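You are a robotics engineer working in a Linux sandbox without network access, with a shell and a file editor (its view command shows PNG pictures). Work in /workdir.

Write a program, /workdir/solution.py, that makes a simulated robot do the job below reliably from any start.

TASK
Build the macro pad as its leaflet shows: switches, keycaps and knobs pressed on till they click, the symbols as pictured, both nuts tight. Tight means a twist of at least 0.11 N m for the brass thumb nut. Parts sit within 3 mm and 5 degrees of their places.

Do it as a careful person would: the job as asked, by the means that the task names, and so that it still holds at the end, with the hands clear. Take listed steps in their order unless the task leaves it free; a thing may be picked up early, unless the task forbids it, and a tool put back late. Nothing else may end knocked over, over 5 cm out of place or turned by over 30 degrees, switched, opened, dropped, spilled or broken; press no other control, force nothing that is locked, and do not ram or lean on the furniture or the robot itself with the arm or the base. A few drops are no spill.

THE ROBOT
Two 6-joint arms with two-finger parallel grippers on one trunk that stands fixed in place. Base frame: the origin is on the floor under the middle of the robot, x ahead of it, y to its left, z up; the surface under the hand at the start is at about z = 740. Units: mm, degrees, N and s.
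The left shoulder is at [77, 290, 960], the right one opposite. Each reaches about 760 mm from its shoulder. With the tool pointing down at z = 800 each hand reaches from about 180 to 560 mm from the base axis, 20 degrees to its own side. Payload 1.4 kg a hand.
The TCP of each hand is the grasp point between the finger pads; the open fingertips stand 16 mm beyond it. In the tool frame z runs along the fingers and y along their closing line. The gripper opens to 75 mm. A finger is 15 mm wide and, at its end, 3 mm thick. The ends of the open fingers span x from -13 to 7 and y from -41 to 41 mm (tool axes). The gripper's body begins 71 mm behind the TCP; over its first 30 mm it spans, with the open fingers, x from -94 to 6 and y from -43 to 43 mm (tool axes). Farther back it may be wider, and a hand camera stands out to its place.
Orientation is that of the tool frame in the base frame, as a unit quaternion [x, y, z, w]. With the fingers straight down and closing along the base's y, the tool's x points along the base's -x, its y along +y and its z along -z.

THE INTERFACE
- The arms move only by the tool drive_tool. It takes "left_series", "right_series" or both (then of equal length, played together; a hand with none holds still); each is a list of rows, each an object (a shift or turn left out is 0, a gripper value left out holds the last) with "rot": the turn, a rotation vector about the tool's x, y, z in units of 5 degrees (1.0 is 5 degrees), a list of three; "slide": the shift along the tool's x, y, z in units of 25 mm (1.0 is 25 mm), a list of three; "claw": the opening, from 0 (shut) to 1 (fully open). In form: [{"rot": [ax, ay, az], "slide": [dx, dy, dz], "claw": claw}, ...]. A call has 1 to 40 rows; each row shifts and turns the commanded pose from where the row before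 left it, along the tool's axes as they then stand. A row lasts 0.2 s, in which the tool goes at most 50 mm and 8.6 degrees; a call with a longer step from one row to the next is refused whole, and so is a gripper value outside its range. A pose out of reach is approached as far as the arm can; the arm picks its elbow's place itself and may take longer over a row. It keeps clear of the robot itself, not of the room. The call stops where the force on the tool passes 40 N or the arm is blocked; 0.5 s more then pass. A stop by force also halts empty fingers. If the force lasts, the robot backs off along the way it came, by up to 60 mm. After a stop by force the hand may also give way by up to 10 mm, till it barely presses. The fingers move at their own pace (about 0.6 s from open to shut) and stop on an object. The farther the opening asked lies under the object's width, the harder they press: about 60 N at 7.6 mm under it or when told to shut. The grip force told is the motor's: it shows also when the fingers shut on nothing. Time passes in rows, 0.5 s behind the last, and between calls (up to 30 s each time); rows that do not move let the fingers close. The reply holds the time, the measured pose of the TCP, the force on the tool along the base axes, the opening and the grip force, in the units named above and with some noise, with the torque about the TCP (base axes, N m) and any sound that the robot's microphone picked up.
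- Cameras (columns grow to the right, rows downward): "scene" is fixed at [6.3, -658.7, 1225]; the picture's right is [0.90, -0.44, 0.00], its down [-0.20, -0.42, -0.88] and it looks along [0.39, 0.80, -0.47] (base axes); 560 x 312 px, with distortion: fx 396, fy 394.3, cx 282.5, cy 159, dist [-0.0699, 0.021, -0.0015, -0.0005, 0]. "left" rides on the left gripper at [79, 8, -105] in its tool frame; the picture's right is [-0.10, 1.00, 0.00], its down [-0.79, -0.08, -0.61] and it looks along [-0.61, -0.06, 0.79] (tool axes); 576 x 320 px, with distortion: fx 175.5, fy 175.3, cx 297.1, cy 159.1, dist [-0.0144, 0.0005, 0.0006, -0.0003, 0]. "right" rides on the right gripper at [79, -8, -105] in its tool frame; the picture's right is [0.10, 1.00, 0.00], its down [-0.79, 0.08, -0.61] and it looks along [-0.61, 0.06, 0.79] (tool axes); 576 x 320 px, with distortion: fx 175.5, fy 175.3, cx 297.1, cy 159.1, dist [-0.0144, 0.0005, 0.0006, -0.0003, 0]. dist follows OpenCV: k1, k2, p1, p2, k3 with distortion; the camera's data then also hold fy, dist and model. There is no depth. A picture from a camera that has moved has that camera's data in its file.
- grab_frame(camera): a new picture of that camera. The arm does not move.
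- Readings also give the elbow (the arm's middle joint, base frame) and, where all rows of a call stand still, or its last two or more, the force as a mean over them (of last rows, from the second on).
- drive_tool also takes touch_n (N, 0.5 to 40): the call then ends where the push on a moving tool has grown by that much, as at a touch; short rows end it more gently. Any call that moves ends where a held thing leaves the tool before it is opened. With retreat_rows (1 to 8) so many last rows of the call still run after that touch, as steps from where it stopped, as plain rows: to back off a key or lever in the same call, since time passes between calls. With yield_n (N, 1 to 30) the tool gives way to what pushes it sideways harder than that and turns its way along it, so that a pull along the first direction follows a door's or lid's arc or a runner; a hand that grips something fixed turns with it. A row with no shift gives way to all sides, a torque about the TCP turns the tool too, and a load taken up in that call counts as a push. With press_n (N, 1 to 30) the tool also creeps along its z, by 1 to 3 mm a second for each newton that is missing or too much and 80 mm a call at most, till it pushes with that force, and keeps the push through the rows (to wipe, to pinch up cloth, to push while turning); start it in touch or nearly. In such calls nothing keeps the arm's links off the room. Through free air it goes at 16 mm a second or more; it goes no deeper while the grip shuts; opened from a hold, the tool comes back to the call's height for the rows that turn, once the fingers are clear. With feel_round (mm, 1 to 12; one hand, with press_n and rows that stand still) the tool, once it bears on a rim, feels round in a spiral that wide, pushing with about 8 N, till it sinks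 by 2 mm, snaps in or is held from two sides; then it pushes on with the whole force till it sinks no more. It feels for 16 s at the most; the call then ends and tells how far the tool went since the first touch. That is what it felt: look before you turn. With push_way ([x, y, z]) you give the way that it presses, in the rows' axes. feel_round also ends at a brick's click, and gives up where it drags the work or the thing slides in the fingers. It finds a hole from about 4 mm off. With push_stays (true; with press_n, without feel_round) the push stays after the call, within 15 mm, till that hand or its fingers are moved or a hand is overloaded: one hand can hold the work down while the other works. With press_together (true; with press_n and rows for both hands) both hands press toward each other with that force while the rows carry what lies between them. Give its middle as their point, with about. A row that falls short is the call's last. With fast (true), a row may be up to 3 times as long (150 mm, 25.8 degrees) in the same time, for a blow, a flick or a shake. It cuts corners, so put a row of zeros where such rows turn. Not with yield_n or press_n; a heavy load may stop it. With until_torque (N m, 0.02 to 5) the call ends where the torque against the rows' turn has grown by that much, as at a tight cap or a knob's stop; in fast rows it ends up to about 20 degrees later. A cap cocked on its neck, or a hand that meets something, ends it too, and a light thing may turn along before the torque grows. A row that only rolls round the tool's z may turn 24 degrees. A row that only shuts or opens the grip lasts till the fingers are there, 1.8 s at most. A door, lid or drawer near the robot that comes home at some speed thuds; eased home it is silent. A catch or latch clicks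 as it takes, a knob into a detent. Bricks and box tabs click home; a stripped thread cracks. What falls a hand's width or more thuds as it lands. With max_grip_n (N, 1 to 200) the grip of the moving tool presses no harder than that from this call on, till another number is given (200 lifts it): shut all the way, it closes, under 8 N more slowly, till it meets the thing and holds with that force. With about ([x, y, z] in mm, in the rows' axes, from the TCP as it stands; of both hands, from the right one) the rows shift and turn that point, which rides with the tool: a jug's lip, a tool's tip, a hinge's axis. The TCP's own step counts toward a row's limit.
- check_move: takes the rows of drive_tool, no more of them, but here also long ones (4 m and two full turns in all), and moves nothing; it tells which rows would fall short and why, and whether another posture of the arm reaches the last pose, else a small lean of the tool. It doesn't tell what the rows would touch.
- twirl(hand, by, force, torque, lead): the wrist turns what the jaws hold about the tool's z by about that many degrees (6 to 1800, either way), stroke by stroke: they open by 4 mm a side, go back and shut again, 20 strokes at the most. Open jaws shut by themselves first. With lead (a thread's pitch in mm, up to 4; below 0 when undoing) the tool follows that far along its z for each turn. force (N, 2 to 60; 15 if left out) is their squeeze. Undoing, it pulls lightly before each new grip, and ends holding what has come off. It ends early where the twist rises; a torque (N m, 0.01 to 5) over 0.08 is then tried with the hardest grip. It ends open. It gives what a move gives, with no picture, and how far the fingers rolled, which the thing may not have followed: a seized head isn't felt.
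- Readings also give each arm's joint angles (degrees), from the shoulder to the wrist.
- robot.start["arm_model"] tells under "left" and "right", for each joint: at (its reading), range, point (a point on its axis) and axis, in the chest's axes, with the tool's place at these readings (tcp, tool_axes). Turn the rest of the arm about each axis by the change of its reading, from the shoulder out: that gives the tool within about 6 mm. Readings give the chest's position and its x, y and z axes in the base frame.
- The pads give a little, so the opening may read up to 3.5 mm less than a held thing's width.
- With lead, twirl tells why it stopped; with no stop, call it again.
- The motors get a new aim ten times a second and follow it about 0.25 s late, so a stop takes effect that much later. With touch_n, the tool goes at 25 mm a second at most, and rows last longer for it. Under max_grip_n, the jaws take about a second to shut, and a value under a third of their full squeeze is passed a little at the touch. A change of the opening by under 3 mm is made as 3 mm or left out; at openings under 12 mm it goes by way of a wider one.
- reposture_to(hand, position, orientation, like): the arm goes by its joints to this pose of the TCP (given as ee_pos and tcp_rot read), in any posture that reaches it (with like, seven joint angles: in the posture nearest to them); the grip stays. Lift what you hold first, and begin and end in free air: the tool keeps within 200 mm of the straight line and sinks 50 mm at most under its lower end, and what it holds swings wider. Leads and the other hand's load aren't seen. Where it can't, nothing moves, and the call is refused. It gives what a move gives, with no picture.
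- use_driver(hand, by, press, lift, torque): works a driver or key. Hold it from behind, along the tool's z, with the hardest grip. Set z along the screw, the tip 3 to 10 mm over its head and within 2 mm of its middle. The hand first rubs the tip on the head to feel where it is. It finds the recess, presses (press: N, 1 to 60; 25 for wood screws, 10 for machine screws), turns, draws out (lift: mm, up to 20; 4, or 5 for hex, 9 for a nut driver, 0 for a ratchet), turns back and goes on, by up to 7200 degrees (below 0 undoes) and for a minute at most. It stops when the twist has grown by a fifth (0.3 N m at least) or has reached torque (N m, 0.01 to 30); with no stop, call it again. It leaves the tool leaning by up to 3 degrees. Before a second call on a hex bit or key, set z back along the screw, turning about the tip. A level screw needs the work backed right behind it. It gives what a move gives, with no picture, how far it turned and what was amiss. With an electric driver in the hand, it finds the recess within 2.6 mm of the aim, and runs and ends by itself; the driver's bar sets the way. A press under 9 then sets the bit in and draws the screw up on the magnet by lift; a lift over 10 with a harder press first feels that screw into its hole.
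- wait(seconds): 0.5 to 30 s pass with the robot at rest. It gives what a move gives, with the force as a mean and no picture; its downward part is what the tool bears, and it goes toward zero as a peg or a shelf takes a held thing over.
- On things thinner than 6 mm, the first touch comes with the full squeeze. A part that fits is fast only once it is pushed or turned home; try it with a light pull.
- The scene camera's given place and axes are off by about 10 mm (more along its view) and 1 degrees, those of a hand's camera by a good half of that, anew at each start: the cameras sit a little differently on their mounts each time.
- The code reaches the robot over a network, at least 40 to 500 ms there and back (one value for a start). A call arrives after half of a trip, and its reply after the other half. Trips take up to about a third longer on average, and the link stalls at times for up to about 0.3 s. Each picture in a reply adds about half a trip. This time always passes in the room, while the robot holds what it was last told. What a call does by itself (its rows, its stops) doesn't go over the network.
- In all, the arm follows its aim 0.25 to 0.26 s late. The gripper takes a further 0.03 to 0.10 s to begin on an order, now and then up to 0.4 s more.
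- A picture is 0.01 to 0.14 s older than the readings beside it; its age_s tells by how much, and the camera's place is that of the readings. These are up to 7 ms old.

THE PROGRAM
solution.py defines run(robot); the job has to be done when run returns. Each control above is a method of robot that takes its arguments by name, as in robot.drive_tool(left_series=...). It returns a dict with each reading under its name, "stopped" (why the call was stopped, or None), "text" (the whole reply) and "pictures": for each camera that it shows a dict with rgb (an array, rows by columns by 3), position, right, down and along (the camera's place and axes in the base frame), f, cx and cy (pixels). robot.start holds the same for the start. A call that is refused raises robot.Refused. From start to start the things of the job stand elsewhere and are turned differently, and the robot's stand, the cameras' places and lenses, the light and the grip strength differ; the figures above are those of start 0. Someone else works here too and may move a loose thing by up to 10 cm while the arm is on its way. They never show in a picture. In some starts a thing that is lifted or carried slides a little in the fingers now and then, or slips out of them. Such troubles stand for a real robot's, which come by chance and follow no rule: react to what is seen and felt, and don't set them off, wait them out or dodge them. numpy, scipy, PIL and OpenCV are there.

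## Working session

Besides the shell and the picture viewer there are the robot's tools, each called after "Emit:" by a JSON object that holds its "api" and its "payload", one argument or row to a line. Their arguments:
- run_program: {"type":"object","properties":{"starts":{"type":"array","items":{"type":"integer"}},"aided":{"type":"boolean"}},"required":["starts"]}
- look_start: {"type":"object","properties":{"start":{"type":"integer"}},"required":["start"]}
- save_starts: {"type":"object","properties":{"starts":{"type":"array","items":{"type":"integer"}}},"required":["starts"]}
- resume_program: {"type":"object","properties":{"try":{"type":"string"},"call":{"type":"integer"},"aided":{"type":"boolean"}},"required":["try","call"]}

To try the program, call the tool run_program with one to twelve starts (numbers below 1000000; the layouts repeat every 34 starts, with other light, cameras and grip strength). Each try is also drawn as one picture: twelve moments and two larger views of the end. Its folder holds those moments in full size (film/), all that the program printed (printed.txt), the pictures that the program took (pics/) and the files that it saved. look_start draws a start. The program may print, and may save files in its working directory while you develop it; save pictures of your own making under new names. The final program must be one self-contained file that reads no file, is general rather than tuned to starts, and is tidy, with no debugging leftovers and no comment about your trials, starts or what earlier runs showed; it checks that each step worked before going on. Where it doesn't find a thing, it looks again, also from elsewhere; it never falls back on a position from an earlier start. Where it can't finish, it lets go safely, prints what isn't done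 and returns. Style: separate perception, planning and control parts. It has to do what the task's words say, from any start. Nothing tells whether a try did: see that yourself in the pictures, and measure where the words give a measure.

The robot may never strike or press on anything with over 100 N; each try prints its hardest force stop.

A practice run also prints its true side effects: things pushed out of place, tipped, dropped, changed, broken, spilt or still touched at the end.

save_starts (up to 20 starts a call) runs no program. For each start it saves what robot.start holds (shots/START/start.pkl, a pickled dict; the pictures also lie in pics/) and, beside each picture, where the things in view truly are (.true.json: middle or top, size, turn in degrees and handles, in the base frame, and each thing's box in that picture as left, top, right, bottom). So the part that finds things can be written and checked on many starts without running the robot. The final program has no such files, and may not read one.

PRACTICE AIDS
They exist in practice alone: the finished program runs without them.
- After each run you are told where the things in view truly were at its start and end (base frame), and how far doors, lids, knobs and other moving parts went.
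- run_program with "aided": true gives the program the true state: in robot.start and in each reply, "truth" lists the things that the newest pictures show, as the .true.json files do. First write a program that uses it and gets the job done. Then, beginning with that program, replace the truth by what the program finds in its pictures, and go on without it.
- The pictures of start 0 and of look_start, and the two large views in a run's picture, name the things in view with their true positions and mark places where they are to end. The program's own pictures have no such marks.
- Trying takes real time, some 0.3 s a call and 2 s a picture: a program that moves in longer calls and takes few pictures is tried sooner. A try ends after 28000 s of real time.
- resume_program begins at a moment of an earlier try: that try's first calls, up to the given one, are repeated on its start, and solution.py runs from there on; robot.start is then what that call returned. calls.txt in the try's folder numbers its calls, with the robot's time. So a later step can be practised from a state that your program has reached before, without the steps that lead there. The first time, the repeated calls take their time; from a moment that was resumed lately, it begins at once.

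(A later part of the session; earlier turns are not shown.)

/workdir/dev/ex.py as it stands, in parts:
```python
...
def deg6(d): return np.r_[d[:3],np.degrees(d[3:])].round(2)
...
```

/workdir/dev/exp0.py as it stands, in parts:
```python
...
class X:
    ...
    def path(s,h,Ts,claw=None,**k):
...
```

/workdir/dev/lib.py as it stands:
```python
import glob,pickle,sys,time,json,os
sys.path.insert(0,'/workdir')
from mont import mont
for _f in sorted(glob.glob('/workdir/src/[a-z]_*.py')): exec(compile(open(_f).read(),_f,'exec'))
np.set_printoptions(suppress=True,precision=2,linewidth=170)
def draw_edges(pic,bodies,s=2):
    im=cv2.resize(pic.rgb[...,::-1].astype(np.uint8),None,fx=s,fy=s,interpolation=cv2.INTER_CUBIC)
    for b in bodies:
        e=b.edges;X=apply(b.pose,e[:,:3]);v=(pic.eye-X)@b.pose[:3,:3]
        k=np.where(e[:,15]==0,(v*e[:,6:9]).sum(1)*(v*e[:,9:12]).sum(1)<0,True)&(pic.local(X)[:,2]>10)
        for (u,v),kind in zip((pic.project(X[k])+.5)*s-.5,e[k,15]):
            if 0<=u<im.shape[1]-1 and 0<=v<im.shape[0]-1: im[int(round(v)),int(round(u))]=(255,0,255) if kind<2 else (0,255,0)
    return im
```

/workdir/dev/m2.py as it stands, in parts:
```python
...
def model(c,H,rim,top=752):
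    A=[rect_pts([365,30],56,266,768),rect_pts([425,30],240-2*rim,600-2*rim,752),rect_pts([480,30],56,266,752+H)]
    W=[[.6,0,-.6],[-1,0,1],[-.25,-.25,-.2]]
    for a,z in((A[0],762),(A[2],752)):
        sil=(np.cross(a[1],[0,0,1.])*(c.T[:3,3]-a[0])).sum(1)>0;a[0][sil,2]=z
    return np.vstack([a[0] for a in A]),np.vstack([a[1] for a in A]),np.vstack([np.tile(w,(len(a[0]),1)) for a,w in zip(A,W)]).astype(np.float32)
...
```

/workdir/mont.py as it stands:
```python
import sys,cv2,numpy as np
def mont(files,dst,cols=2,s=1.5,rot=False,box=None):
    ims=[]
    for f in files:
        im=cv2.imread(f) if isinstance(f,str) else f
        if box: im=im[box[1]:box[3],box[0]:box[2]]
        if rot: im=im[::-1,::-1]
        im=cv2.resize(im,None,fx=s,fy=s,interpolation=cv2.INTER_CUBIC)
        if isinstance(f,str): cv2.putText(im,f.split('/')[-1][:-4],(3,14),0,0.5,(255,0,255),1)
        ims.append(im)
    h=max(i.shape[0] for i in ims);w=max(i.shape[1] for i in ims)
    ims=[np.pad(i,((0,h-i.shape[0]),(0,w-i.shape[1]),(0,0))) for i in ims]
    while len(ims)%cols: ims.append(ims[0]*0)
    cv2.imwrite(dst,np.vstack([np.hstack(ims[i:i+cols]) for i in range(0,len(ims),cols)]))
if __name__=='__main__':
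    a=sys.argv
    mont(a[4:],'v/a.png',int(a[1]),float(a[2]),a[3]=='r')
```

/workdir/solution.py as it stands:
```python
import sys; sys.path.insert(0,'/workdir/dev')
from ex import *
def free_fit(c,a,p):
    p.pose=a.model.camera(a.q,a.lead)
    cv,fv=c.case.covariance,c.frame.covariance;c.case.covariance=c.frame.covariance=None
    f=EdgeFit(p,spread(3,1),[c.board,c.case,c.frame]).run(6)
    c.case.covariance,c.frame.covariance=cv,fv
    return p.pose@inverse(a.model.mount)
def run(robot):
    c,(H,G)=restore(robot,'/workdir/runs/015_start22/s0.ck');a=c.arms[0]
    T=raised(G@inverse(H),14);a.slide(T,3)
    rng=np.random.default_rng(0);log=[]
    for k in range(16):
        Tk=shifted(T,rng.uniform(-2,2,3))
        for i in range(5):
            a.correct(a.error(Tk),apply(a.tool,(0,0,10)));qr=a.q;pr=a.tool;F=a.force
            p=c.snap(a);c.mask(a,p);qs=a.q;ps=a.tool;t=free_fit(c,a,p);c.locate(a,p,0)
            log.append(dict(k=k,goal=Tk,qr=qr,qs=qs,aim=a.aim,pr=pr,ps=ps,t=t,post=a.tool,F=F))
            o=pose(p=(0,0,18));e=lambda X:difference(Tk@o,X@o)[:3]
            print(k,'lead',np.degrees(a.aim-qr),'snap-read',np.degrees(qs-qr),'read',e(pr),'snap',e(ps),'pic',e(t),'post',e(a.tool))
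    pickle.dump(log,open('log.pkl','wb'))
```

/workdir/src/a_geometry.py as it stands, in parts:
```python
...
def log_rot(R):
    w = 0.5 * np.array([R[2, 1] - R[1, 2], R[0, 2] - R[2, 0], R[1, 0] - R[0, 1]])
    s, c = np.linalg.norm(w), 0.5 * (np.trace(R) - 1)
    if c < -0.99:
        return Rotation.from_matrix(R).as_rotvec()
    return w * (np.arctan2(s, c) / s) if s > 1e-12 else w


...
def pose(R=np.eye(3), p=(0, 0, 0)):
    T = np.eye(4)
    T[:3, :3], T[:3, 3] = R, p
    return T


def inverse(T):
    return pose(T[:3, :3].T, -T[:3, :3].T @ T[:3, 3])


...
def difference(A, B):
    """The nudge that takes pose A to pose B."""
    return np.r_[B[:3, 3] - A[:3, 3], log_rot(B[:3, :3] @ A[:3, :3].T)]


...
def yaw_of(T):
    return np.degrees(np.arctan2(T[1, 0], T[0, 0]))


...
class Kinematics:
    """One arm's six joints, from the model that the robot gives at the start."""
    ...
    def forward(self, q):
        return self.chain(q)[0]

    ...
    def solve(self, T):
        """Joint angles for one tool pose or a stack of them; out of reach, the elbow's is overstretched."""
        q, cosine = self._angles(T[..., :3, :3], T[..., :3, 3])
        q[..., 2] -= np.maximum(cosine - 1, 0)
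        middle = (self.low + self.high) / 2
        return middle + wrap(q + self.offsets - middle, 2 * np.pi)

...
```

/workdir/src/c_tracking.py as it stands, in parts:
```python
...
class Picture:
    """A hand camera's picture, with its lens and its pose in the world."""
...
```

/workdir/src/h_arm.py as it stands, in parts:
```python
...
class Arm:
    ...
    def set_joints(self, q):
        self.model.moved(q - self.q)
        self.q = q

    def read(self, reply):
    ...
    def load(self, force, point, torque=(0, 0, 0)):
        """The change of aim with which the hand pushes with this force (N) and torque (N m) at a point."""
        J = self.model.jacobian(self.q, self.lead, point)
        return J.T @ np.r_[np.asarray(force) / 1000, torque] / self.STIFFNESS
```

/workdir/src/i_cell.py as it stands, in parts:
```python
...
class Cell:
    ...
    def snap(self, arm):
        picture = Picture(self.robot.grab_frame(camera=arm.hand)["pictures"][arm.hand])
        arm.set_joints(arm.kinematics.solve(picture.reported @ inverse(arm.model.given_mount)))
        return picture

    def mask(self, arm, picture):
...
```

Emit:
{"api": "resume_program", "payload": {
  "try": "015_start22",
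  "call": 56,
  "aided": true
}}

```text
start 22: the program ran to its end; ended at 138 s after 161 calls; force stops 0; side effects: pad switch1 is still touched; picture: runs/016_start22/film.png
truly, at the start (base frame, mm): wooden top frame middle [365.0, 30.0, 765.0], turned -90.0 degrees; key switch middle [588.0, 254.0, 748.0], turned -147.0 degrees; key switch middle [306.0, 208.0, 760.0], turned 151.0 degrees; key switch middle [437.0, 236.0, 764.0], turned 134.0 degrees; key switch middle [397.0, 230.0, 760.0], turned -113.0 degrees; key switch middle [446.0, 378.0, 748.0], turned -138.0 degrees; brass thumb nut middle [267.0, 238.0, 747.0], turned 161.0 degrees; brass thumb nut middle [341.0, 316.0, 759.0], turned -147.0 degrees; white keycap middle [612.0, -206.0, 746.0], turned -179.0 degrees; green keycap middle [592.0, 38.0, 746.0], turned 49.0 degrees; red keycap middle [267.0, -276.0, 746.0], turned 30.0 degrees; blue keycap middle [660.0, -238.0, 746.0], turned -36.0 degrees; yellow keycap middle [305.0, -324.0, 746.0], turned 60.0 degrees; encoder knob middle [293.0, 66.0, 748.0], turned 105.0 degrees; encoder knob middle [294.0, -224.0, 748.0], turned 104.0 degrees; macro pad board middle [425.0, 30.0, 751.0], turned -90.0 degrees
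truly, at the end (base frame, mm): wooden top frame middle [365.0, 30.0, 765.0], turned -90.0 degrees; key switch middle [484.0, 110.0, 790.0], turned 90.0 degrees; key switch middle [437.0, 236.0, 764.0], turned 134.0 degrees; key switch middle [397.0, 230.0, 760.0], turned -114.0 degrees; brass thumb nut middle [267.0, 238.0, 747.0], turned 161.0 degrees; brass thumb nut middle [341.0, 316.0, 759.0], turned -147.0 degrees; white keycap middle [612.0, -206.0, 746.0], turned -179.0 degrees; green keycap middle [592.0, 38.0, 746.0], turned 49.0 degrees; red keycap middle [267.0, -276.0, 746.0], turned 30.0 degrees; blue keycap middle [660.0, -238.0, 746.0], turned -36.0 degrees; yellow keycap middle [305.0, -324.0, 746.0], turned 60.0 degrees; encoder knob middle [293.0, 66.0, 748.0], turned 105.0 degrees; encoder knob middle [294.0, -224.0, 748.0], turned 104.0 degrees; macro pad case middle [480.0, 30.0, 770.0], turned -90.0 degrees; macro pad board middle [425.0, 30.0, 751.0], turned -90.0 degrees; macro pad leaflet middle [753.0, 49.0, 873.0], turned -83.0 degrees
 [2.05 1.14 2.48]
13 lead [ 0.32  0.82 -0.25  0.2  -0.3   0.05] snap-read [-0.13  0.15 -0.33  0.31 -0.14 -0.18] read [-2.01  0.77 -1.73] snap [-1.63  1.8  -1.62] pic [-1.08  2.05 -1.35] post [-1.09  2.02 -1.37]
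13 lead [ 0.33 -0.41  0.35 -0.51  0.13  0.08] snap-read [-0.22  0.23 -0.5   0.33 -0.1  -0.21] read [-1.28 -0.69  1.04] snap [0.13 1.1  1.14] pic [0.13 1.3  1.16] post [0.18 1.23 1.07]
13 lead [ 0.38 -0.2   0.38 -0.13  0.16  0.17] snap-read [-0.19  0.2  -0.41  0.33 -0.13 -0.22] read [ 0.69 -2.08  0.69] snap [ 1.61 -0.45  0.7 ] pic [ 1.27 -0.12  0.76] post [ 1.26 -0.14  0.75]
14 lead [ 0.43 -0.14  0.23 -0.11  0.21  0.19] snap-read [-0.21  0.17 -0.33  0.24 -0.1  -0.24] read [-1.33 -0.79 -0.32] snap [-0.21  1.07 -0.45] pic [-0.32  0.84 -0.51] post [-0.3   0.87 -0.48]
14 lead [ 0.38 -0.19  0.24 -0.18  0.33  0.22] snap-read [-0.24  0.17 -0.35  0.3  -0.1  -0.26] read [-2.01 -2.37 -0.21] snap [-0.86 -0.08 -0.21] pic [-0.74 -0.06 -0.53] post [-0.75 -0.06 -0.49]
14 lead [ 0.21 -0.26 -0.03  0.17  0.21  0.17] snap-read [-0.25  0.15 -0.26  0.28 -0.15 -0.26] read [-2.01 -3.7  -1.64] snap [-1.17 -1.35 -1.87] pic [-1.09 -1.11 -1.52] post [-1.1  -1.13 -1.52]
14 lead [-0.05 -0.43 -0.15  0.03  0.38  0.22] snap-read [-0.22  0.2  -0.37  0.26 -0.14 -0.25] read [-2.88 -2.83 -1.14] snap [-1.77 -0.99 -1.4 ] pic [-1.6  -0.85 -1.4 ] post [-1.58 -0.88 -1.45]
14 lead [-0.17 -0.46 -0.38  0.2   0.29  0.18] snap-read [-0.21  0.22 -0.4   0.31 -0.13 -0.27] read [-1.37 -1.69 -0.73] snap [-0.36  0.14 -0.96] pic [-0.98 -0.42 -1.24] post [-0.94 -0.35 -1.23]
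15 lead [-0.21 -0.65 -0.59  0.06  0.38  0.18] snap-read [-0.25  0.23 -0.39  0.3  -0.16 -0.27] read [-1.97 -2.05 -1.16] snap [-0.82  0.06 -1.47] pic [-0.91 -0.53 -1.23] post [-0.88 -0.48 -1.27]
15 lead [-0.3  -0.77 -0.55  0.12  0.49  0.13] snap-read [-0.25  0.15 -0.32  0.29 -0.12 -0.3 ] read [-1.75 -3.31 -0.66] snap [-0.53 -1.01 -0.54] pic [-0.36 -0.75 -0.77] post [-0.39 -0.77 -0.73]
15 lead [-0.29 -0.87 -0.08  0.04  0.28  0.16] snap-read [-0.2   0.12 -0.33  0.26 -0.15 -0.23] read [ 0.28 -2.04  1.  ] snap [ 1.33 -0.44  1.28] pic [ 1.8  -0.44  1.47] post [ 1.76 -0.45  1.48]
15 lead [-0.22  0.06 -0.07  0.55 -0.15  0.19] snap-read [-0.25  0.23 -0.49  0.42 -0.16 -0.25] read [ 0.26 -1.61  1.59] snap [1.32 0.54 1.66] pic [0.68 0.66 1.43] post [0.73 0.68 1.41]
15 lead [-0.26  0.39  0.    0.35 -0.43  0.15] snap-read [-0.3   0.24 -0.51  0.38 -0.16 -0.23] read [-0.98 -2.15  1.1 ] snap [0.55 0.39 1.16] pic [0.64 0.69 1.41] post [0.65 0.64 1.36]
```

```bash
cd /workdir; cat > /tmp/t.py <<'E'
import sys; sys.path.insert(0,'/workdir/dev')
from ex import *
for s in (0,3,22,15,7):
    st=pickle.load(open(f'shots/{s}/start.pkl','rb'))
    for h in HANDS:
        k=Kinematics(st,h);T=pose(Rotation.from_quat(st[h+'_tcp_rot']).as_matrix(),st[h+'_ee_pos'])
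        p=Picture(st['pictures'][h])
        print(s,h,deg6(difference(k.tool,T)),(inverse(T)@p.reported)[:3,3],np.degrees(log_rot((inverse(T)@p.reported)[:3,:3])), np.array(st['arm_model'][h]['at'])-st[h+'_joint angles'])
print(st['arm_model']['left'])
print(st['text'])
E
python3 /tmp/t.py; head -30 runs/016_start22/printed.txt
```

```text
0 left [ 0.   -0.2  -0.1  -0.05 -0.07 -0.  ] [  78.67    8.35 -104.27] [-28.35 -31.35  91.76] [ 0.04 -0.02  0.   -0.05  0.05 -0.03  0.02]
0 right [ 0.1  -0.1  -0.2  -0.   -0.01  0.07] [  79.19   -7.62 -104.72] [-30.48 -27.79  81.15] [ 0.01 -0.04  0.    0.03  0.03 -0.03 -0.04]
3 left [-0.1   0.   -0.1   0.01  0.04 -0.03] [  78.16    7.18 -103.88] [-28.38 -31.35  91.74] [ 0.03 -0.03  0.   -0.01  0.03  0.04  0.02]
3 right [-0.2   0.3  -0.2  -0.05 -0.07  0.08] [  79.03   -7.98 -104.46] [-30.44 -27.6   81.23] [ 0.05  0.03  0.    0.02  0.01  0.   -0.01]
22 left [ 0.    0.    0.2   0.07  0.02 -0.  ] [  78.14    7.95 -103.93] [-28.33 -31.34  91.79] [-0.03  0.    0.    0.   -0.01 -0.02  0.04]
22 right [ 0.1  -0.1   0.2  -0.02  0.03  0.11] [  79.47   -7.83 -104.17] [-30.54 -27.67  81.26] [-0.04  0.02  0.   -0.01 -0.04 -0.04  0.01]
15 left [-0.19  0.09  0.   -0.01  0.02 -0.01] [  78.98    6.29 -103.53] [-28.52 -31.5   91.71] [ 0.01  0.03  0.    0.04  0.04  0.02 -0.02]
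15 right [-0.06 -0.12 -0.3   0.03  0.01 -0.03] [  79.65   -7.91 -104.68] [-30.58 -27.88  81.  ] [ 0.03 -0.01  0.    0.03 -0.01  0.01  0.04]
7 left [ 0.1  -0.3  -0.2   0.08 -0.07  0.02] [  78.97    9.32 -103.88] [-28.26 -31.35  91.8 ] [ 0.03 -0.04  0.    0.03  0.01  0.03  0.01]
7 right [ 0.2  -0.2  -0.2  -0.06  0.01 -0.01] [  79.1    -7.87 -104.35] [-30.57 -27.67  81.13] [ 0.01  0.05  0.   -0.04  0.01  0.04  0.  ]
{'at': [30.93, 15.86, 0.0, 82.73, 81.21, 90.43, 30.91], 'range': [[-148.0, 173.0], [-88.0, 118.0], [0.0, 0.0], [2.0, 175.0], [-88.0, 88.0], [2.0, 178.0], [-118.0, 118.0]], 'point': [[60.0, 300.0, -40.9], [77.1, 289.7, 0.0], [77.1, 289.7, 0.0], [139.0, 252.6, 253.9], [354.5, 123.5, 276.7], [388.6, 103.1, 202.8], [355.0, 123.5, 167.4]], 'axis': [[0.0, 0.0, -1.0], [0.514, 0.8578, 0.0], [0.0, 0.0, 0.0], [0.514, 0.8578, 0.0], [0.514, 0.8578, 0.0], [0.8578, -0.514, 0.0034], [-0.0067, -0.0046, 1.0]], 'slides': [False, False, False, False, False, False, False], 'tcp': [311.9, 124.2, 36.1], 'tool_axes': [[-1.0, 0.0004, -0.0067], [0.0003, 1.0, 0.0046], [0.0067, 0.0046, -1.0]]}
clock: 0.0
left_ee_pos: [312.1, 124.1, 996.1]
left_tcp_rot: [0.0, 1.0, 0.003, 0.004]
left_contact_force: [0.1, 1.0, -0.4]
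left_wrist_torque: [0.03, 0.03, -0.02]
left_opening: 75.0
left_grip_force: 0.1
left_joint angles: [30.9, 15.9, 0.0, 82.7, 81.2, 90.4, 30.9]
left_elbow: [138.9, 253.1, 1214.0]
right_ee_pos: [292.7, -161.0, 1008.0]
right_tcp_rot: [0.0, 1.0, 0.003, 0.0]
right_contact_force: [0.0, 0.1, 0.0]
right_wrist_torque: [0.02, 0.0, 0.0]
right_opening: 75.0
right_grip_force: 0.0
right_joint angles: [26.5, 8.2, 0.0, 89.4, 82.2, 89.6, 26.5]
right_elbow: [111.9, -273.8, 1221.0]
chest position: [0.1, 0.2, 960.2]
chest axes: [[1.0, 0.0, 0.0], [0.0, 1.0, 0.0], [0.0, 0.0, 1.0]]
0 lead [ 0.27 -0.85 -0.27  0.05  0.32  0.48] snap-read [-0.19  0.16 -0.29  0.26 -0.15 -0.18] read [ 3.77 -0.82  3.57] snap [4.5  0.99 3.36] pic [5.3  0.87 4.34] post [4.6  0.8  3.45]
0 lead [ 0.33  0.8  -0.43  0.72  0.39  0.62] snap-read [-0.23  0.18 -0.35  0.28 -0.11 -0.23] read [ 0.95 -1.47  1.87] snap [2.11 0.91 1.76] pic [2.6  1.19 2.44] post [2.13 1.06 1.78]
0 lead [ 0.34  0.81 -0.61  0.28 -0.05  0.44] snap-read [-0.16  0.14 -0.32  0.27 -0.14 -0.21] read [-3.98 -0.17 -0.37] snap [-3.26  1.21 -0.29] pic [-2.85  1.91 -0.42] post [-2.78  1.92 -0.4 ]
0 lead [ 0.32  0.58 -0.38 -0.13  0.07  0.26] snap-read [-0.24  0.18 -0.44  0.28 -0.16 -0.24] read [-2.12 -1.12 -0.47] snap [-0.61  0.89 -0.32] pic [-1.3   0.34 -0.5 ] post [-1.18  0.47 -0.5 ]
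0 lead [ 0.4   0.4  -0.09 -0.34  0.26  0.27] snap-read [-0.18  0.16 -0.32  0.25 -0.12 -0.22] read [-1.3  -1.84 -0.09] snap [-0.44 -0.14 -0.23] pic [ 0.01 -0.4   0.09] post [-0.02 -0.34  0.09]
1 lead [ 0.33 -0.48 -0.23  0.15  0.39  0.33] snap-read [-0.23  0.11 -0.22  0.19 -0.12 -0.2 ] read [-2.77 -2.37 -2.03] snap [-1.66 -0.03 -2.14] pic [-1.32 -0.32 -2.58] post [-1.39 -0.28 -2.49]
1 lead [ 0.25 -0.62 -0.29  0.12  0.33  0.41] snap-read [-0.22  0.23 -0.38  0.28 -0.14 -0.19] read [-1.35 -3.17 -0.57] snap [-0.31 -1.08 -0.92] pic [-0.57 -0.87 -1.07] post [-0.6  -0.89 -1.04]
1 lead [-0.04 -0.75 -0.33  0.32  0.23  0.26] snap-read [-0.2   0.18 -0.34  0.29 -0.13 -0.25] read [-1.92 -3.36 -0.9 ] snap [-1.   -1.35 -0.99] pic [-0.4  -0.46 -0.82] post [-0.46 -0.54 -0.79]
1 lead [-0.07 -0.76 -0.4   0.43  0.25  0.34] snap-read [-0.22  0.16 -0.33  0.27 -0.14 -0.18] read [-0.75 -1.53 -0.41] snap [ 0.16  0.38 -0.4 ] pic [-0.38 -0.45 -0.68] post [-0.34 -0.35 -0.67]
1 lead [-0.13 -0.82 -0.41  0.48  0.25  0.35] snap-read [-0.22  0.17 -0.35  0.28 -0.14 -0.18] read [-1.29 -2.34 -0.69] snap [-0.31 -0.36 -0.67] pic [-0.31 -0.44 -0.62] post [-0.32 -0.41 -0.61]
2 lead [-0.36 -0.56 -0.16 -0.23  0.25 -0.14] snap-read [-0.23  0.15 -0.28  0.26 -0.14 -0.2 ] read [-2.76 -2.48  1.39] snap [-1.91 -0.25  1.22] pic [-1.68 -0.24  1.56] post [-1.69 -0.24  1.53]
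2 lead [-0.25  0.29 -0.19 -0.09  0.15 -0.23] snap-read [-0.19  0.21 -0.47  0.35 -0.14 -0.17] read [ 0.23 -1.27  1.45] snap [1.14 0.24 1.53] pic [0.86 0.47 1.41] post [0.9  0.44 1.36]
2 lead [-0.22  0.55 -0.14 -0.07 -0.14 -0.34] snap-read [-0.26  0.23 -0.42  0.33 -0.12 -0.24] read [-0.38 -1.97  1.16] snap [0.78 0.52 0.9 ] pic [0.95 0.28 1.  ] post [0.94 0.28 0.99]
2 lead [-0.15  0.61 -0.04 -0.   -0.2  -0.5 ] snap-read [-0.26  0.19 -0.38  0.32 -0.14 -0.31] read [-0.06 -2.06  1.04] snap [1.11 0.45 0.91] pic [0.95 0.24 1.  ] post [0.96 0.28 0.99]
2 lead [-0.1   0.7  -0.2   0.27 -0.24 -0.33] snap-read [-0.19  0.21 -0.41  0.29 -0.12 -0.16] read [-0.12 -2.21  0.4 ] snap [ 0.82 -0.53  0.23] pic [0.92 0.3  0.08] post [0.87 0.22 0.11]
3 lead [-0.22  0.79 -0.07  0.02 -0.29 -0.45] snap-read [-0.21  0.18 -0.36  0.28 -0.14 -0.17] read [-1.58 -2.63  1.9 ] snap [-0.64 -0.76  1.83] pic [-0.25 -0.12  1.97] post [-0.29 -0.2   1.96]
3 lead [-0.22  0.93 -0.26  0.31 -0.29 -0.53] snap-read [-0.23  0.23 -0.42  0.33 -0.1  -0.16] read [-0.36 -2.27  0.84] snap [ 0.65 -0.18  0.68] pic [ 0.26 -0.38  0.92] post [ 0.29 -0.37  0.87]
3 lead [-0.22  0.96 -0.22  0.29 -0.31 -0.55] snap-read [-0.25  0.1  -0.3   0.32 -0.16 -0.26] read [-0.77 -2.27  0.73] snap [ 0.14 -0.04  1.09] pic [ 0.29 -0.31  0.78] post [ 0.25 -0.27  0.84]
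3 lead [-0.17  1.05 -0.18  0.23 -0.29 -0.45] snap-read [-0.24  0.14 -0.33  0.3  -0.16 -0.25] read [-0.4  -1.85  0.66] snap [0.59 0.34 0.82] pic [ 0.3  -0.26  0.7 ] post [ 0.32 -0.19  0.71]
3 lead [-0.15  1.08 -0.14  0.19 -0.26 -0.44] snap-read [-0.24  0.11 -0.27  0.26 -0.14 -0.25] read [-0.8  -2.23  0.44] snap [ 0.21 -0.06  0.61] pic [ 0.26 -0.19  0.59] post [ 0.24 -0.15  0.63]
4 lead [ 0.07 -0.51 -0.44 -0.18 -0.2   0.06] snap-read [-0.21  0.22 -0.46  0.31 -0.15 -0.2 ] read [-1.69  1.24 -0.95] snap [-0.55  2.87 -0.99] pic [-0.33  3.1  -0.84] post [-0.3   3.05 -0.91]
4 lead [ 0.16 -0.53 -0.5   0.22 -0.29  0.18] snap-read [-0.24  0.13 -0.32  0.2  -0.17 -0.22] read [ 1.34 -1.   -0.11] snap [ 2.62  0.89 -0.06] pic [ 2.47  1.53 -0.32] post [ 2.45  1.48 -0.28]
4 lead [ 0.35 -0.47 -0.6   0.78 -0.29  0.33] snap-read [-0.22  0.25 -0.44  0.3  -0.13 -0.22] read [ 1.23 -0.26 -0.12] snap [ 2.4   1.66 -0.53] pic [ 1.98  1.59 -0.61] post [ 2.02  1.61 -0.64]
4 lead [ 0.34 -0.62 -0.26  0.01 -0.21  0.4 ] snap-read [-0.25  0.17 -0.35  0.25 -0.12 -0.25] read [-2.82 -0.87  0.55] snap [-1.4   1.36  0.55] pic [-0.89  1.19  0.84] post [-0.88  1.18  0.79]
4 lead [ 0.4  -0.29 -0.27 -0.21 -0.17  0.5 ] snap-read [-0.25  0.21 -0.4   0.28 -0.12 -0.24] read [-2.03 -1.05  0.93] snap [-0.62  1.09  0.78] pic [-0.88  1.09  0.88] post [-0.84  1.1   0.84]
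5 lead [ 0.18  0.59 -0.21  0.48 -0.03  0.53] snap-read [-0.21  0.17 -0.35  0.3  -0.18 -0.23] read [-0.77 -3.65  1.95] snap [ 0.1  -1.98  1.95] pic [ 0.25 -1.45  1.56] post [ 0.21 -1.51  1.6 ]
5 lead [ 0.04  0.56 -0.07 -0.11  0.09  0.37] snap-read [-0.19  0.1  -0.24  0.26 -0.14 -0.22] read [-2.69 -0.8   0.71] snap [-2.03  0.89  0.89] pic [-1.88 -0.36  1.24] post [-1.86 -0.26  1.22]
5 lead [-0.13  0.61 -0.06  0.04  0.16  0.05] snap-read [-0.24  0.12 -0.26  0.2  -0.15 -0.22] read [-1.16 -3.81  0.43] snap [-0.02 -1.75  0.39] pic [-0.09 -1.18  0.27] post [-0.12 -1.23  0.31]
5 lead [-0.21  0.63 -0.08  0.14  0.28 -0.02] snap-read [-0.23  0.13 -0.29  0.22 -0.16 -0.2 ] read [-1.41 -3.16  0.06] snap [-0.24 -1.24  0.1 ] pic [-0.15 -1.13  0.13] post [-0.17 -1.13  0.15]
5 lead [-0.21  0.63 -0.04  0.21  0.43 -0.12] snap-read [-0.23  0.21 -0.39  0.27 -0.16 -0.25] read [-1.17 -2.62  0.  ] snap [ 0.03 -0.84 -0.19] pic [-0.3  -0.97  0.05] post [-0.22 -0.96 -0.05]
```

```bash
cd /workdir; cat > /tmp/t.py <<'E'
import sys; sys.path.insert(0,'/workdir/dev')
from ex import *
d=pickle.load(open('dev/007_start3.pkl','rb'))
print(type(d),len(d))
x=d[0] if isinstance(d,list) else d
print(type(x), x.keys() if hasattr(x,'keys') else [type(u) for u in x])
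E
python3 /tmp/t.py; ls runs/007_start3 runs/009_start3 runs/013_start3 | grep -v png; cat runs/007_start3/solution.py; cat dev/exp0.py
```

```text
<class 'tuple'> 2
<class 'tuple'> [<class 'dict'>, <class 'list'>]
runs/007_start3:
calls.txt
film
log.pkl
pics
printed.txt
solution.py

runs/009_start3:
calls.txt
film
pics
printed.txt
solution.py

runs/013_start3:
calls.txt
film
pics
printed.txt
solution.py
import sys; sys.path.insert(0,'/workdir/dev')
from exp0 import *
def run(robot):
    x=X(robot)
    tr={t['name']:t for t in robot.start['truth']}
    bx,by,_=np.array(tr['wooden top frame']['centre'])+[60,0,0]
    rng=np.random.default_rng(int(bx+by))
    x.go('left',[280,380,950],ori()); x.go('right',[280,-380,950],ori())
    for h,sg in (('right',-1),('left',1)):
        n=0
        for i in range(200):
            p=np.array([bx+rng.uniform(-80,110),by+sg*rng.uniform(-40,230),rng.uniform(835,880)])
            R=ori(-sg*rng.uniform(-70,100),rng.uniform(-15,25))
            q=joints(x.r,h);ok=True
            for U in line(x.cmd[h],T_(R,p)):
                q,e=x.kin[h].ik(U,q)
                ok&=e<.5 and q[2]>np.radians(38) and (q>x.kin[h].lim[:,0]+.05).all() and (q<x.kin[h].lim[:,1]-.05).all()
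            if not ok: continue
            x.go(h,p,R); x.pic(h); n+=1
            if n%6==0:
                # single-joint staircase
                j=(n//6-1)%6
                q,_=x.kin[h].ik(x.cmd[h],joints(x.r,h))
                for d in [.5]*6+[-.5]*10:
                    q[j]+=np.radians(d); x.path(h,[x.kin[h].fk(q)]*2)
                    if j>=3 : x.pic(h)
            if n>=36: break
        x.go(h,[280,sg*380,950],ori())
    x.go('left',[330,40,900],ori())
    for p,yaw,t in [([330,-70,960],90,50),([400,-50,930],80,45),([440,0,950],50,40)]:
        x.go('right',[330,-200,950],ori(60,30))
        x.go('right',p,ori(yaw,t)); x.pic('right')
    x.save()
import pickle,time
from kin0 import *
VERB=False
class X:
    def __init__(s,robot):
        s.robot=robot;s.r=robot.start;s.log=[('start',{},robot.start)]
        s.kin={h:Kin(robot.start,h) for h in('left','right')}
        s.cmd={h:pose(s.r,h) for h in('left','right')}
    def call(s,name,**k):
        r=getattr(s.robot,name)(**k)
        if 'left_ee_pos' in r: s.r=r
        s.log.append((name,dict(k,cmd={h:s.cmd[h].copy() for h in s.cmd}),r));return r
    def path(s,h,Ts,claw=None,**k):
        rows=[]
        for T in Ts:
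            rows.append(row(s.cmd[h],T));s.cmd[h]=T
            if claw is not None: rows[-1]['claw']=claw
        for i in range(0,len(rows),40):
            r=s.call('drive_tool',**{h+'_series':rows[i:i+40]},**k)
            if r['stopped'] or 'out of reach' in r['text']:
                print('!!',s.notes(r)); s.cmd[h]=pose(r,h); break
        return r
    def go(s,h,p,R,hold=1,claw=None,step=30,**k):
        T=T_(R,np.array(p,float))
        q=joints(s.r,h)
        for U in line(s.cmd[h],T,step):
            q,e=s.kin[h].ik(U,q)
            if e>0.5 or q[2]<np.radians(28): print('unreachable',p,e,np.degrees(q).round());return None
        r=s.path(h,line(s.cmd[h],T,step)+[T]*hold,claw,**k)
        M=pose(r,h)
        if VERB: print(h,"go",np.round(p,1),'err',(M[:3,3]-T[:3,3]).round(1),np.degrees(logR(M[:3,:3]@R.T)).round(1),r['stopped'],r[h+'_contact_force'],'fk',(s.kin[h].fk(joints(r,h))[:3,3]-M[:3,3]).round(1),np.degrees(joints(r,h)).round())
        return r
    def pic(s,h):
        r=s.call('grab_frame',camera=h);return r['pictures'][h]
    def save(s): pickle.dump(s.log,open('log.pkl','wb'))
    def notes(s,r): return [l for l in r['text'].split('\n') if not l.startswith(('left_','right_','chest','truth','clock')) and 'joints allow' not in l]
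```

```bash
cd /workdir; cat > /tmp/t.py <<'E'
import sys; sys.path.insert(0,'/workdir/dev')
from ex import *
for run in ('007_start3','007_start0'):
  L=pickle.load(open(f'runs/{run}/log.pkl','rb'));st=L[0][2];last=st
  K={h:Kinematics(st,h) for h in HANDS}
  n=0
  for name,k,r in L:
    if 'left_ee_pos' in r: last=r
    for h in HANDS:
      if h in r.get('pictures',{}):
        T=pose(Rotation.from_quat(last[h+'_tcp_rot']).as_matrix(),last[h+'_ee_pos']);p=Picture(r['pictures'][h]);M=inverse(T)@p.reported
        F=K[h].forward(np.radians(last[h+'_joint angles'])[Kinematics.JOINTS])
        n+=1
        if n%7==1 or n<3: print(run,h,round(yaw_of(T)),T[:3,3],'mount',M[:3,3],np.degrees(log_rot(M[:3,:3])),'fk-ee',deg6(difference(T,F)),'fkmount',(inverse(F)@p.reported)[:3,3])
E
python3 /tmp/t.py
```

```text
007_start3 left 180 [ 253.8   96.3 1019. ] mount [  78.16    7.18 -103.88] [-28.38 -31.35  91.74] fk-ee [ 0.22 -0.05 -0.07 -0.04 -0.01  0.04] fkmount [  78.37    7.21 -103.97]
007_start3 right -180 [ 310.2 -122.3  974.2] mount [  79.03   -7.98 -104.46] [-30.44 -27.6   81.23] fk-ee [ 0.46 -0.45  0.42  0.08  0.02 -0.14] fkmount [  79.5    -7.58 -104.03]
007_start3 right -144 [ 513.2 -126.7  845.3] mount [  79.65   -7.71 -104.35] [-30.51 -27.62  81.15] fk-ee [ 0.27 -0.3   0.26  0.01 -0.04 -0.06] fkmount [  79.7    -7.42 -104.18]
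007_start3 right -158 [470.7  34.5 880.6] mount [  79.38   -7.74 -104.53] [-30.51 -27.62  81.18] fk-ee [ 0.09  0.26  0.36  0.05 -0.    0.02] fkmount [  79.64   -7.86 -104.31]
007_start3 right -135 [462.7 -52.6 869.9] mount [  79.6    -8.   -104.59] [-30.56 -27.68  81.11] fk-ee [ 0.39 -0.24  0.72  0.02 -0.18  0.01] fkmount [  79.61   -7.7  -104.09]
007_start3 right -89 [ 403.8 -186.2  855.2] mount [  79.42   -7.34 -104.8 ] [-30.54 -27.62  81.25] fk-ee [-0.06 -0.09  0.25 -0.03  0.04 -0.03] fkmount [  79.45   -7.42 -104.49]
007_start3 right -89 [ 400.4 -186.1  855.9] mount [  79.53   -7.88 -104.41] [-30.64 -27.62  81.11] fk-ee [ 0.48 -0.17  0.56  0.05 -0.1   0.08] fkmount [  79.45   -7.41 -103.86]
007_start3 right 157 [ 557.9 -196.8  845.8] mount [  79.36   -8.12 -104.55] [-30.48 -27.79  81.05] fk-ee [-0.01 -0.55  0.29 -0.06 -0.07 -0.01] fkmount [  79.46   -7.68 -104.43]
007_start3 right 147 [ 430.3 -188.6  846.6] mount [  78.6    -8.31 -104.26] [-30.39 -27.76  81.17] fk-ee [ 0.01 -0.12  0.05  0.04  0.07 -0.01] fkmount [  78.82   -8.24 -104.1 ]
007_start3 right 146 [ 432.  -194.1  846.6] mount [  79.01   -8.36 -104.44] [-30.46 -27.62  81.04] fk-ee [-0.04 -0.56 -0.18  0.07  0.08  0.05] fkmount [  79.47   -7.77 -104.52]
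007_start3 right 147 [ 430.3 -183.6  848.6] mount [  79.36   -8.24 -104.4 ] [-30.41 -27.75  81.11] fk-ee [-0.25  0.09  0.31  0.01 -0.01  0.05] fkmount [  79.12   -8.1  -104.09]
007_start3 right -145 [ 457.4 -154.6  869.8] mount [  79.61   -8.05 -104.74] [-30.56 -27.55  81.15] fk-ee [ 0.25 -0.03  0.4   0.06 -0.01  0.07] fkmount [  79.86   -7.7  -104.49]
007_start3 right -148 [ 457.9 -154.6  871.3] mount [  79.52   -7.84 -104.62] [-30.46 -27.6   81.18] fk-ee [ 0.07 -0.05  0.36 -0.08  0.    0.04] fkmount [  79.76   -7.77 -104.22]
007_start3 right -144 [ 459.4 -157.   871.9] mount [  79.84   -7.56 -104.05] [-30.51 -27.67  81.1 ] fk-ee [ 0.08  0.14 -0.27 -0.04 -0.08  0.01] fkmount [  79.82   -7.7  -104.39]
007_start3 left 127 [510.4 170.1 844.9] mount [  78.12    8.69 -103.67] [-28.28 -31.51  91.68] fk-ee [ 0.33 -0.03  0.05 -0.03  0.07 -0.04] fkmount [  78.37    8.27 -103.68]
007_start3 left 102 [398.8 191.1 866.3] mount [  78.26    8.7  -104.  ] [-28.38 -31.48  91.77] fk-ee [-0.09 -0.24 -0.01 -0.03 -0.02 -0.01] fkmount [  78.42    8.85 -104.04]
007_start3 left -122 [532.4 213.2 879.6] mount [  79.77    6.34 -104.2 ] [-28.42 -31.22  91.77] fk-ee [-0.31 -0.17 -0.25  0.    0.1   0.08] fkmount [  79.49    6.42 -104.24]
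007_start3 left -171 [515.6 136.4 869.4] mount [  78.21    6.49 -103.68] [-28.37 -31.22  91.8 ] fk-ee [ 0.25 -0.14 -0.2   0.1   0.04  0.06] fkmount [  78.44    6.93 -103.87]
007_start3 left -171 [516.4 136.1 864. ] mount [  78.58    6.65 -103.74] [-28.32 -31.27  91.77] fk-ee [-0.1  -0.3   0.04  0.01  0.07  0.04] fkmount [  78.57    7.03 -103.57]
007_start3 left -162 [561.8 194.4 846.5] mount [  79.14    6.81 -103.44] [-28.39 -31.29  91.85] fk-ee [ 0.48 -0.23  0.46  0.08 -0.1  -0.02] fkmount [  79.46    7.19 -103.33]
007_start3 left -148 [426.3 171.5 856.2] mount [  78.64    6.69 -104.03] [-28.45 -31.31  91.74] fk-ee [ 0.03 -0.36 -0.02  0.07 -0.07 -0.01] fkmount [  78.31    7.05 -104.2 ]
007_start3 left -148 [426.2 175.3 854.8] mount [  78.5     6.24 -104.07] [-28.38 -31.23  91.83] fk-ee [ 0.14 -0.01  0.41  0.    0.08 -0.01] fkmount [  78.66    6.37 -103.55]
007_start3 left -148 [425.5 165.4 859. ] mount [  78.48    6.52 -104.19] [-28.35 -31.22  91.75] fk-ee [ 0.27 -0.21  0.15  0.01  0.03  0.07] fkmount [  78.59    6.95 -104.  ]
007_start3 left -171 [510.7 200.8 880.8] mount [  78.28    6.88 -104.05] [-28.24 -31.36  91.8 ] fk-ee [ 0.34 -0.39  0.57 -0.11 -0.01 -0.07] fkmount [  78.63    7.04 -103.53]
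007_start3 left -169 [511.2 199.3 880.5] mount [  78.66    7.11 -103.84] [-28.36 -31.37  91.82] fk-ee [ 0.11 -0.11  0.3  -0.03 -0.06 -0.08] fkmount [  78.71    7.04 -103.63]
007_start3 left -172 [510.8 201.9 880.4] mount [  78.42    6.73 -103.87] [-28.38 -31.29  91.7 ] fk-ee [ 0.1  -0.21  0.41 -0.06 -0.04  0.08] fkmount [  78.48    6.97 -103.53]
007_start0 left 180 [304.  135.1 973.4] mount [  78.67    8.35 -104.27] [-28.35 -31.35  91.76] fk-ee [ 0.16  0.46 -0.23  0.08  0.07  0.02] fkmount [  78.96    8.07 -104.39]
007_start0 right -180 [ 303.4 -140.6 1009.3] mount [  79.19   -7.62 -104.72] [-30.48 -27.79  81.15] fk-ee [ 0.21  0.14  0.09 -0.02 -0.02 -0.12] fkmount [  79.34   -7.96 -104.66]
007_start0 right 118 [ 398.5 -160.5  873.2] mount [  78.96   -7.56 -104.54] [-30.55 -27.83  81.12] fk-ee [-0.28  0.15 -0.1   0.04  0.09 -0.03] fkmount [  78.84   -7.54 -104.53]
007_start0 right -90 [ 470.9 -111.3  839.7] mount [  79.42   -7.98 -104.73] [-30.53 -27.73  81.09] fk-ee [ 0.03 -0.1   0.13  0.03 -0.04 -0.04] fkmount [  79.24   -8.08 -104.65]
007_start0 right -100 [ 409.8 -147.4  871.7] mount [  79.41   -7.82 -104.55] [-30.43 -27.66  81.2 ] fk-ee [-0.23  0.12 -0.01 -0.06  0.05 -0.08] fkmount [  79.59   -8.19 -104.49]
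007_start0 right 167 [ 399.5 -163.2  863.6] mount [  79.18   -7.69 -104.53] [-30.43 -27.79  81.11] fk-ee [ 0.24  0.14 -0.3  -0.06  0.01 -0.04] fkmount [  79.36   -8.04 -104.82]
007_start0 right 167 [ 396.5 -164.7  862.6] mount [  78.87   -7.83 -104.47] [-30.48 -27.75  81.14] fk-ee [-0.24  0.48  0.22  0.06  0.03  0.  ] fkmount [  78.6    -8.14 -104.2 ]
007_start0 right -150 [413.6 -10.  881.1] mount [  79.45   -7.81 -104.58] [-30.43 -27.76  81.02] fk-ee [-0.08  0.39  0.34 -0.05 -0.08  0.02] fkmount [  79.57   -8.28 -104.32]
007_start0 right 160 [383.  -52.8 856.7] mount [  78.8    -7.94 -104.76] [-30.51 -27.79  81.01] fk-ee [-0.26  0.02 -0.28 -0.03 -0.    0.13] fkmount [  78.61   -7.79 -105.09]
007_start0 right 160 [382.  -55.8 852.8] mount [  78.79   -7.98 -104.57] [-30.54 -27.75  81.1 ] fk-ee [-0.05  0.31 -0.19 -0.01  0.   -0.01] fkmount [  78.67   -8.28 -104.78]
007_start0 right 160 [378.1 -47.6 856. ] mount [  79.23   -7.72 -104.68] [-30.51 -27.77  81.08] fk-ee [-0.28  0.6   0.35  0.06 -0.03  0.02] fkmount [  78.7    -8.04 -104.47]
007_start0 right 116 [448.2 -84.4 843.2] mount [  78.67   -7.62 -104.73] [-30.55 -27.84  81.04] fk-ee [-0.1   0.31 -0.18 -0.04  0.02  0.13] fkmount [  78.37   -7.62 -105.  ]
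007_start0 right 113 [449.9 -83.6 843.9] mount [  79.11   -7.78 -104.67] [-30.57 -27.74  81.07] fk-ee [ 0.13  0.4   0.24  0.07 -0.1   0.05] fkmount [  78.79   -7.76 -104.49]
007_start0 right 117 [447.7 -85.2 843.8] mount [  79.06   -7.69 -104.56] [-30.52 -27.71  81.12] fk-ee [-0.21  0.32 -0.31  0.15  0.08 -0.01] fkmount [  79.06   -7.67 -104.72]
007_start0 left 102 [477.5 112.  852.7] mount [  79.59    8.53 -104.35] [-28.44 -31.39  91.83] fk-ee [-0.14  0.02  0.09  0.11 -0.04 -0.07] fkmount [  79.75    8.65 -104.1 ]
007_start0 left -119 [427.6  50.5 843.7] mount [  78.51    7.59 -104.06] [-28.34 -31.24  91.76] fk-ee [ 0.12 -0.21  0.22 -0.09  0.02  0.05] fkmount [  78.61    7.85 -103.7 ]
007_start0 left -120 [412.1  31.2 838.9] mount [  78.25    8.02 -104.3 ] [-28.34 -31.33  91.86] fk-ee [-0.27  0.13  0.12  0.02  0.03 -0.15] fkmount [  78.25    7.58 -104.18]
007_start0 left 132 [397.1 108.6 833.6] mount [  79.22    8.53 -104.35] [-28.49 -31.4   91.72] fk-ee [-0.02  0.06  0.11  0.01 -0.06  0.1 ] fkmount [  79.1     8.75 -104.27]
007_start0 left 131 [396.3 109.  833.7] mount [  79.47    8.58 -104.36] [-28.5  -31.46  91.69] fk-ee [ 0.06  0.16  0.16  0.01 -0.06  0.1 ] fkmount [  79.32    8.67 -104.24]
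007_start0 left -141 [396.7  35.5 857.2] mount [  78.38    8.29 -104.32] [-28.34 -31.41  91.85] fk-ee [ 0.32  0.4   0.04  0.02 -0.06 -0.07] fkmount [  78.78    8.04 -104.43]
007_start0 left -171 [390.6 168.4 842.6] mount [  78.63    8.12 -103.77] [-28.43 -31.4   91.86] fk-ee [ 0.31 -0.13  0.01  0.11 -0.08 -0.16] fkmount [  78.75    8.17 -103.94]
007_start0 left -171 [391.4 172.6 843. ] mount [  78.72    7.99 -104.15] [-28.35 -31.36  91.8 ] fk-ee [-0.05  0.18  0.17 -0.01  0.05  0.02] fkmount [  78.83    7.83 -103.92]
007_start0 left -171 [387.  163.  843.5] mount [  78.74    8.17 -103.85] [-28.46 -31.48  91.75] fk-ee [ 0.28 -0.12  0.24  0.06 -0.14 -0.04] fkmount [  78.78    8.31 -103.86]
007_start0 left 153 [463.7 188.  849.6] mount [  78.95    8.82 -104.07] [-28.4  -31.41  91.69] fk-ee [-0.21 -0.2   0.2   0.06  0.02 -0.02] fkmount [  78.96    9.13 -103.79]
007_start0 left 155 [463.9 185.5 849.5] mount [  79.14    8.5  -104.13] [-28.41 -31.46  91.7 ] fk-ee [ 0.32 -0.4   0.19 -0.06 -0.08 -0.05] fkmount [  79.44    8.61 -104.14]
007_start0 left 152 [465.1 187.4 849.4] mount [  79.23    8.77 -104.53] [-28.39 -31.4   91.82] fk-ee [-0.25  0.2  -0.12  0.07  0.06 -0.02] fkmount [  79.06    8.75 -104.49]
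```

```bash
cd /workdir; python3 - <<'E'
import re
s=open('src/i_cell.py').read()
s=s.replace('''        picture = Picture(self.robot.grab_frame(camera=arm.hand)["pictures"][arm.hand])
        arm.set_joints(arm.kinematics.solve(picture.reported @ inverse(arm.model.given_mount)))
        return picture
''','''        return Picture(self.robot.grab_frame(camera=arm.hand)["pictures"][arm.hand])
''')
open('src/i_cell.py','w').write(s)
E
ls runs/014_start22 | tr '\n' ' '; cat > /tmp/m.py <<'E'
import sys; sys.path.insert(0,'/workdir')
from mont import mont
import glob
d='runs/014_start22/'
fs=[]
for n in ('switch','nut','keycap','knob'):
    g=sorted(glob.glob(d+n+'_*.png'));print(g)
    fs+=[d+n+'_hover.png',d+n+'_16.png',d+n+'_8.png' if d+n+'_8.png' in g else g[1],d+n+'_2.png' if d+n+'_2.png' in g else g[2]]
mont(fs,'v/a.png',4,5.0,False,(250,115,340,185))
E
python3 /tmp/m.py
```

```text
calls.txt film film.png keycap_10.pk keycap_10.png keycap_12.pk keycap_12.png keycap_14.pk keycap_14.png keycap_16.pk keycap_16.png keycap_2.pk keycap_2.png keycap_3.5.pk keycap_3.5.png keycap_5.pk keycap_5.png keycap_6.5.pk keycap_6.5.png keycap_8.pk keycap_8.png keycap_hover.pk keycap_hover.png knob_10.pk knob_10.png knob_12.pk knob_12.png knob_14.pk knob_14.png knob_16.pk knob_16.png knob_2.pk knob_2.png knob_3.5.pk knob_3.5.png knob_5.pk knob_5.png knob_6.5.pk knob_6.5.png knob_8.pk knob_8.png knob_hover.pk knob_hover.png nut_10.pk nut_10.png nut_12.pk nut_12.png nut_14.pk nut_14.png nut_16.pk nut_16.png nut_2.pk nut_2.png nut_3.5.pk nut_3.5.png nut_5.pk nut_5.png nut_6.5.pk nut_6.5.png nut_8.pk nut_8.png nut_hover.pk nut_hover.png pics printed.txt solution.py switch_10.pk switch_10.png switch_12.pk switch_12.png switch_14.pk switch_14.png switch_16.pk switch_16.png switch_2.pk switch_2.png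 switch_3.5.pk switch_3.5.png switch_5.pk switch_5.png switch_6.5.pk switch_6.5.png switch_8.pk switch_8.png switch_hover.pk switch_hover.png ['runs/014_start22/switch_10.png', 'runs/014_start22/switch_12.png', 'runs/014_start22/switch_14.png', 'runs/014_start22/switch_16.png', 'runs/014_start22/switch_2.png', 'runs/014_start22/switch_3.5.png', 'runs/014_start22/switch_5.png', 'runs/014_start22/switch_6.5.png', 'runs/014_start22/switch_8.png', 'runs/014_start22/switch_hover.png']
['runs/014_start22/nut_10.png', 'runs/014_start22/nut_12.png', 'runs/014_start22/nut_14.png', 'runs/014_start22/nut_16.png', 'runs/014_start22/nut_2.png', 'runs/014_start22/nut_3.5.png', 'runs/014_start22/nut_5.png', 'runs/014_start22/nut_6.5.png', 'runs/014_start22/nut_8.png', 'runs/014_start22/nut_hover.png']
['runs/014_start22/keycap_10.png', 'runs/014_start22/keycap_12.png', 'runs/014_start22/keycap_14.png', 'runs/014_start22/keycap_16.png', 'runs/014_start22/keycap_2.png', 'runs/014_start22/keycap_3.5.png', 'runs/014_start22/keycap_5.png', 'runs/014_start22/keycap_6.5.png', 'runs/014_start22/keycap_8.png', 'runs/014_start22/keycap_hover.png']
['runs/014_start22/knob_10.png', 'runs/014_start22/knob_12.png', 'runs/014_start22/knob_14.png', 'runs/014_start22/knob_16.png', 'runs/014_start22/knob_2.png', 'runs/014_start22/knob_3.5.png', 'runs/014_start22/knob_5.png', 'runs/014_start22/knob_6.5.png', 'runs/014_start22/knob_8.png', 'runs/014_start22/knob_hover.png']
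```

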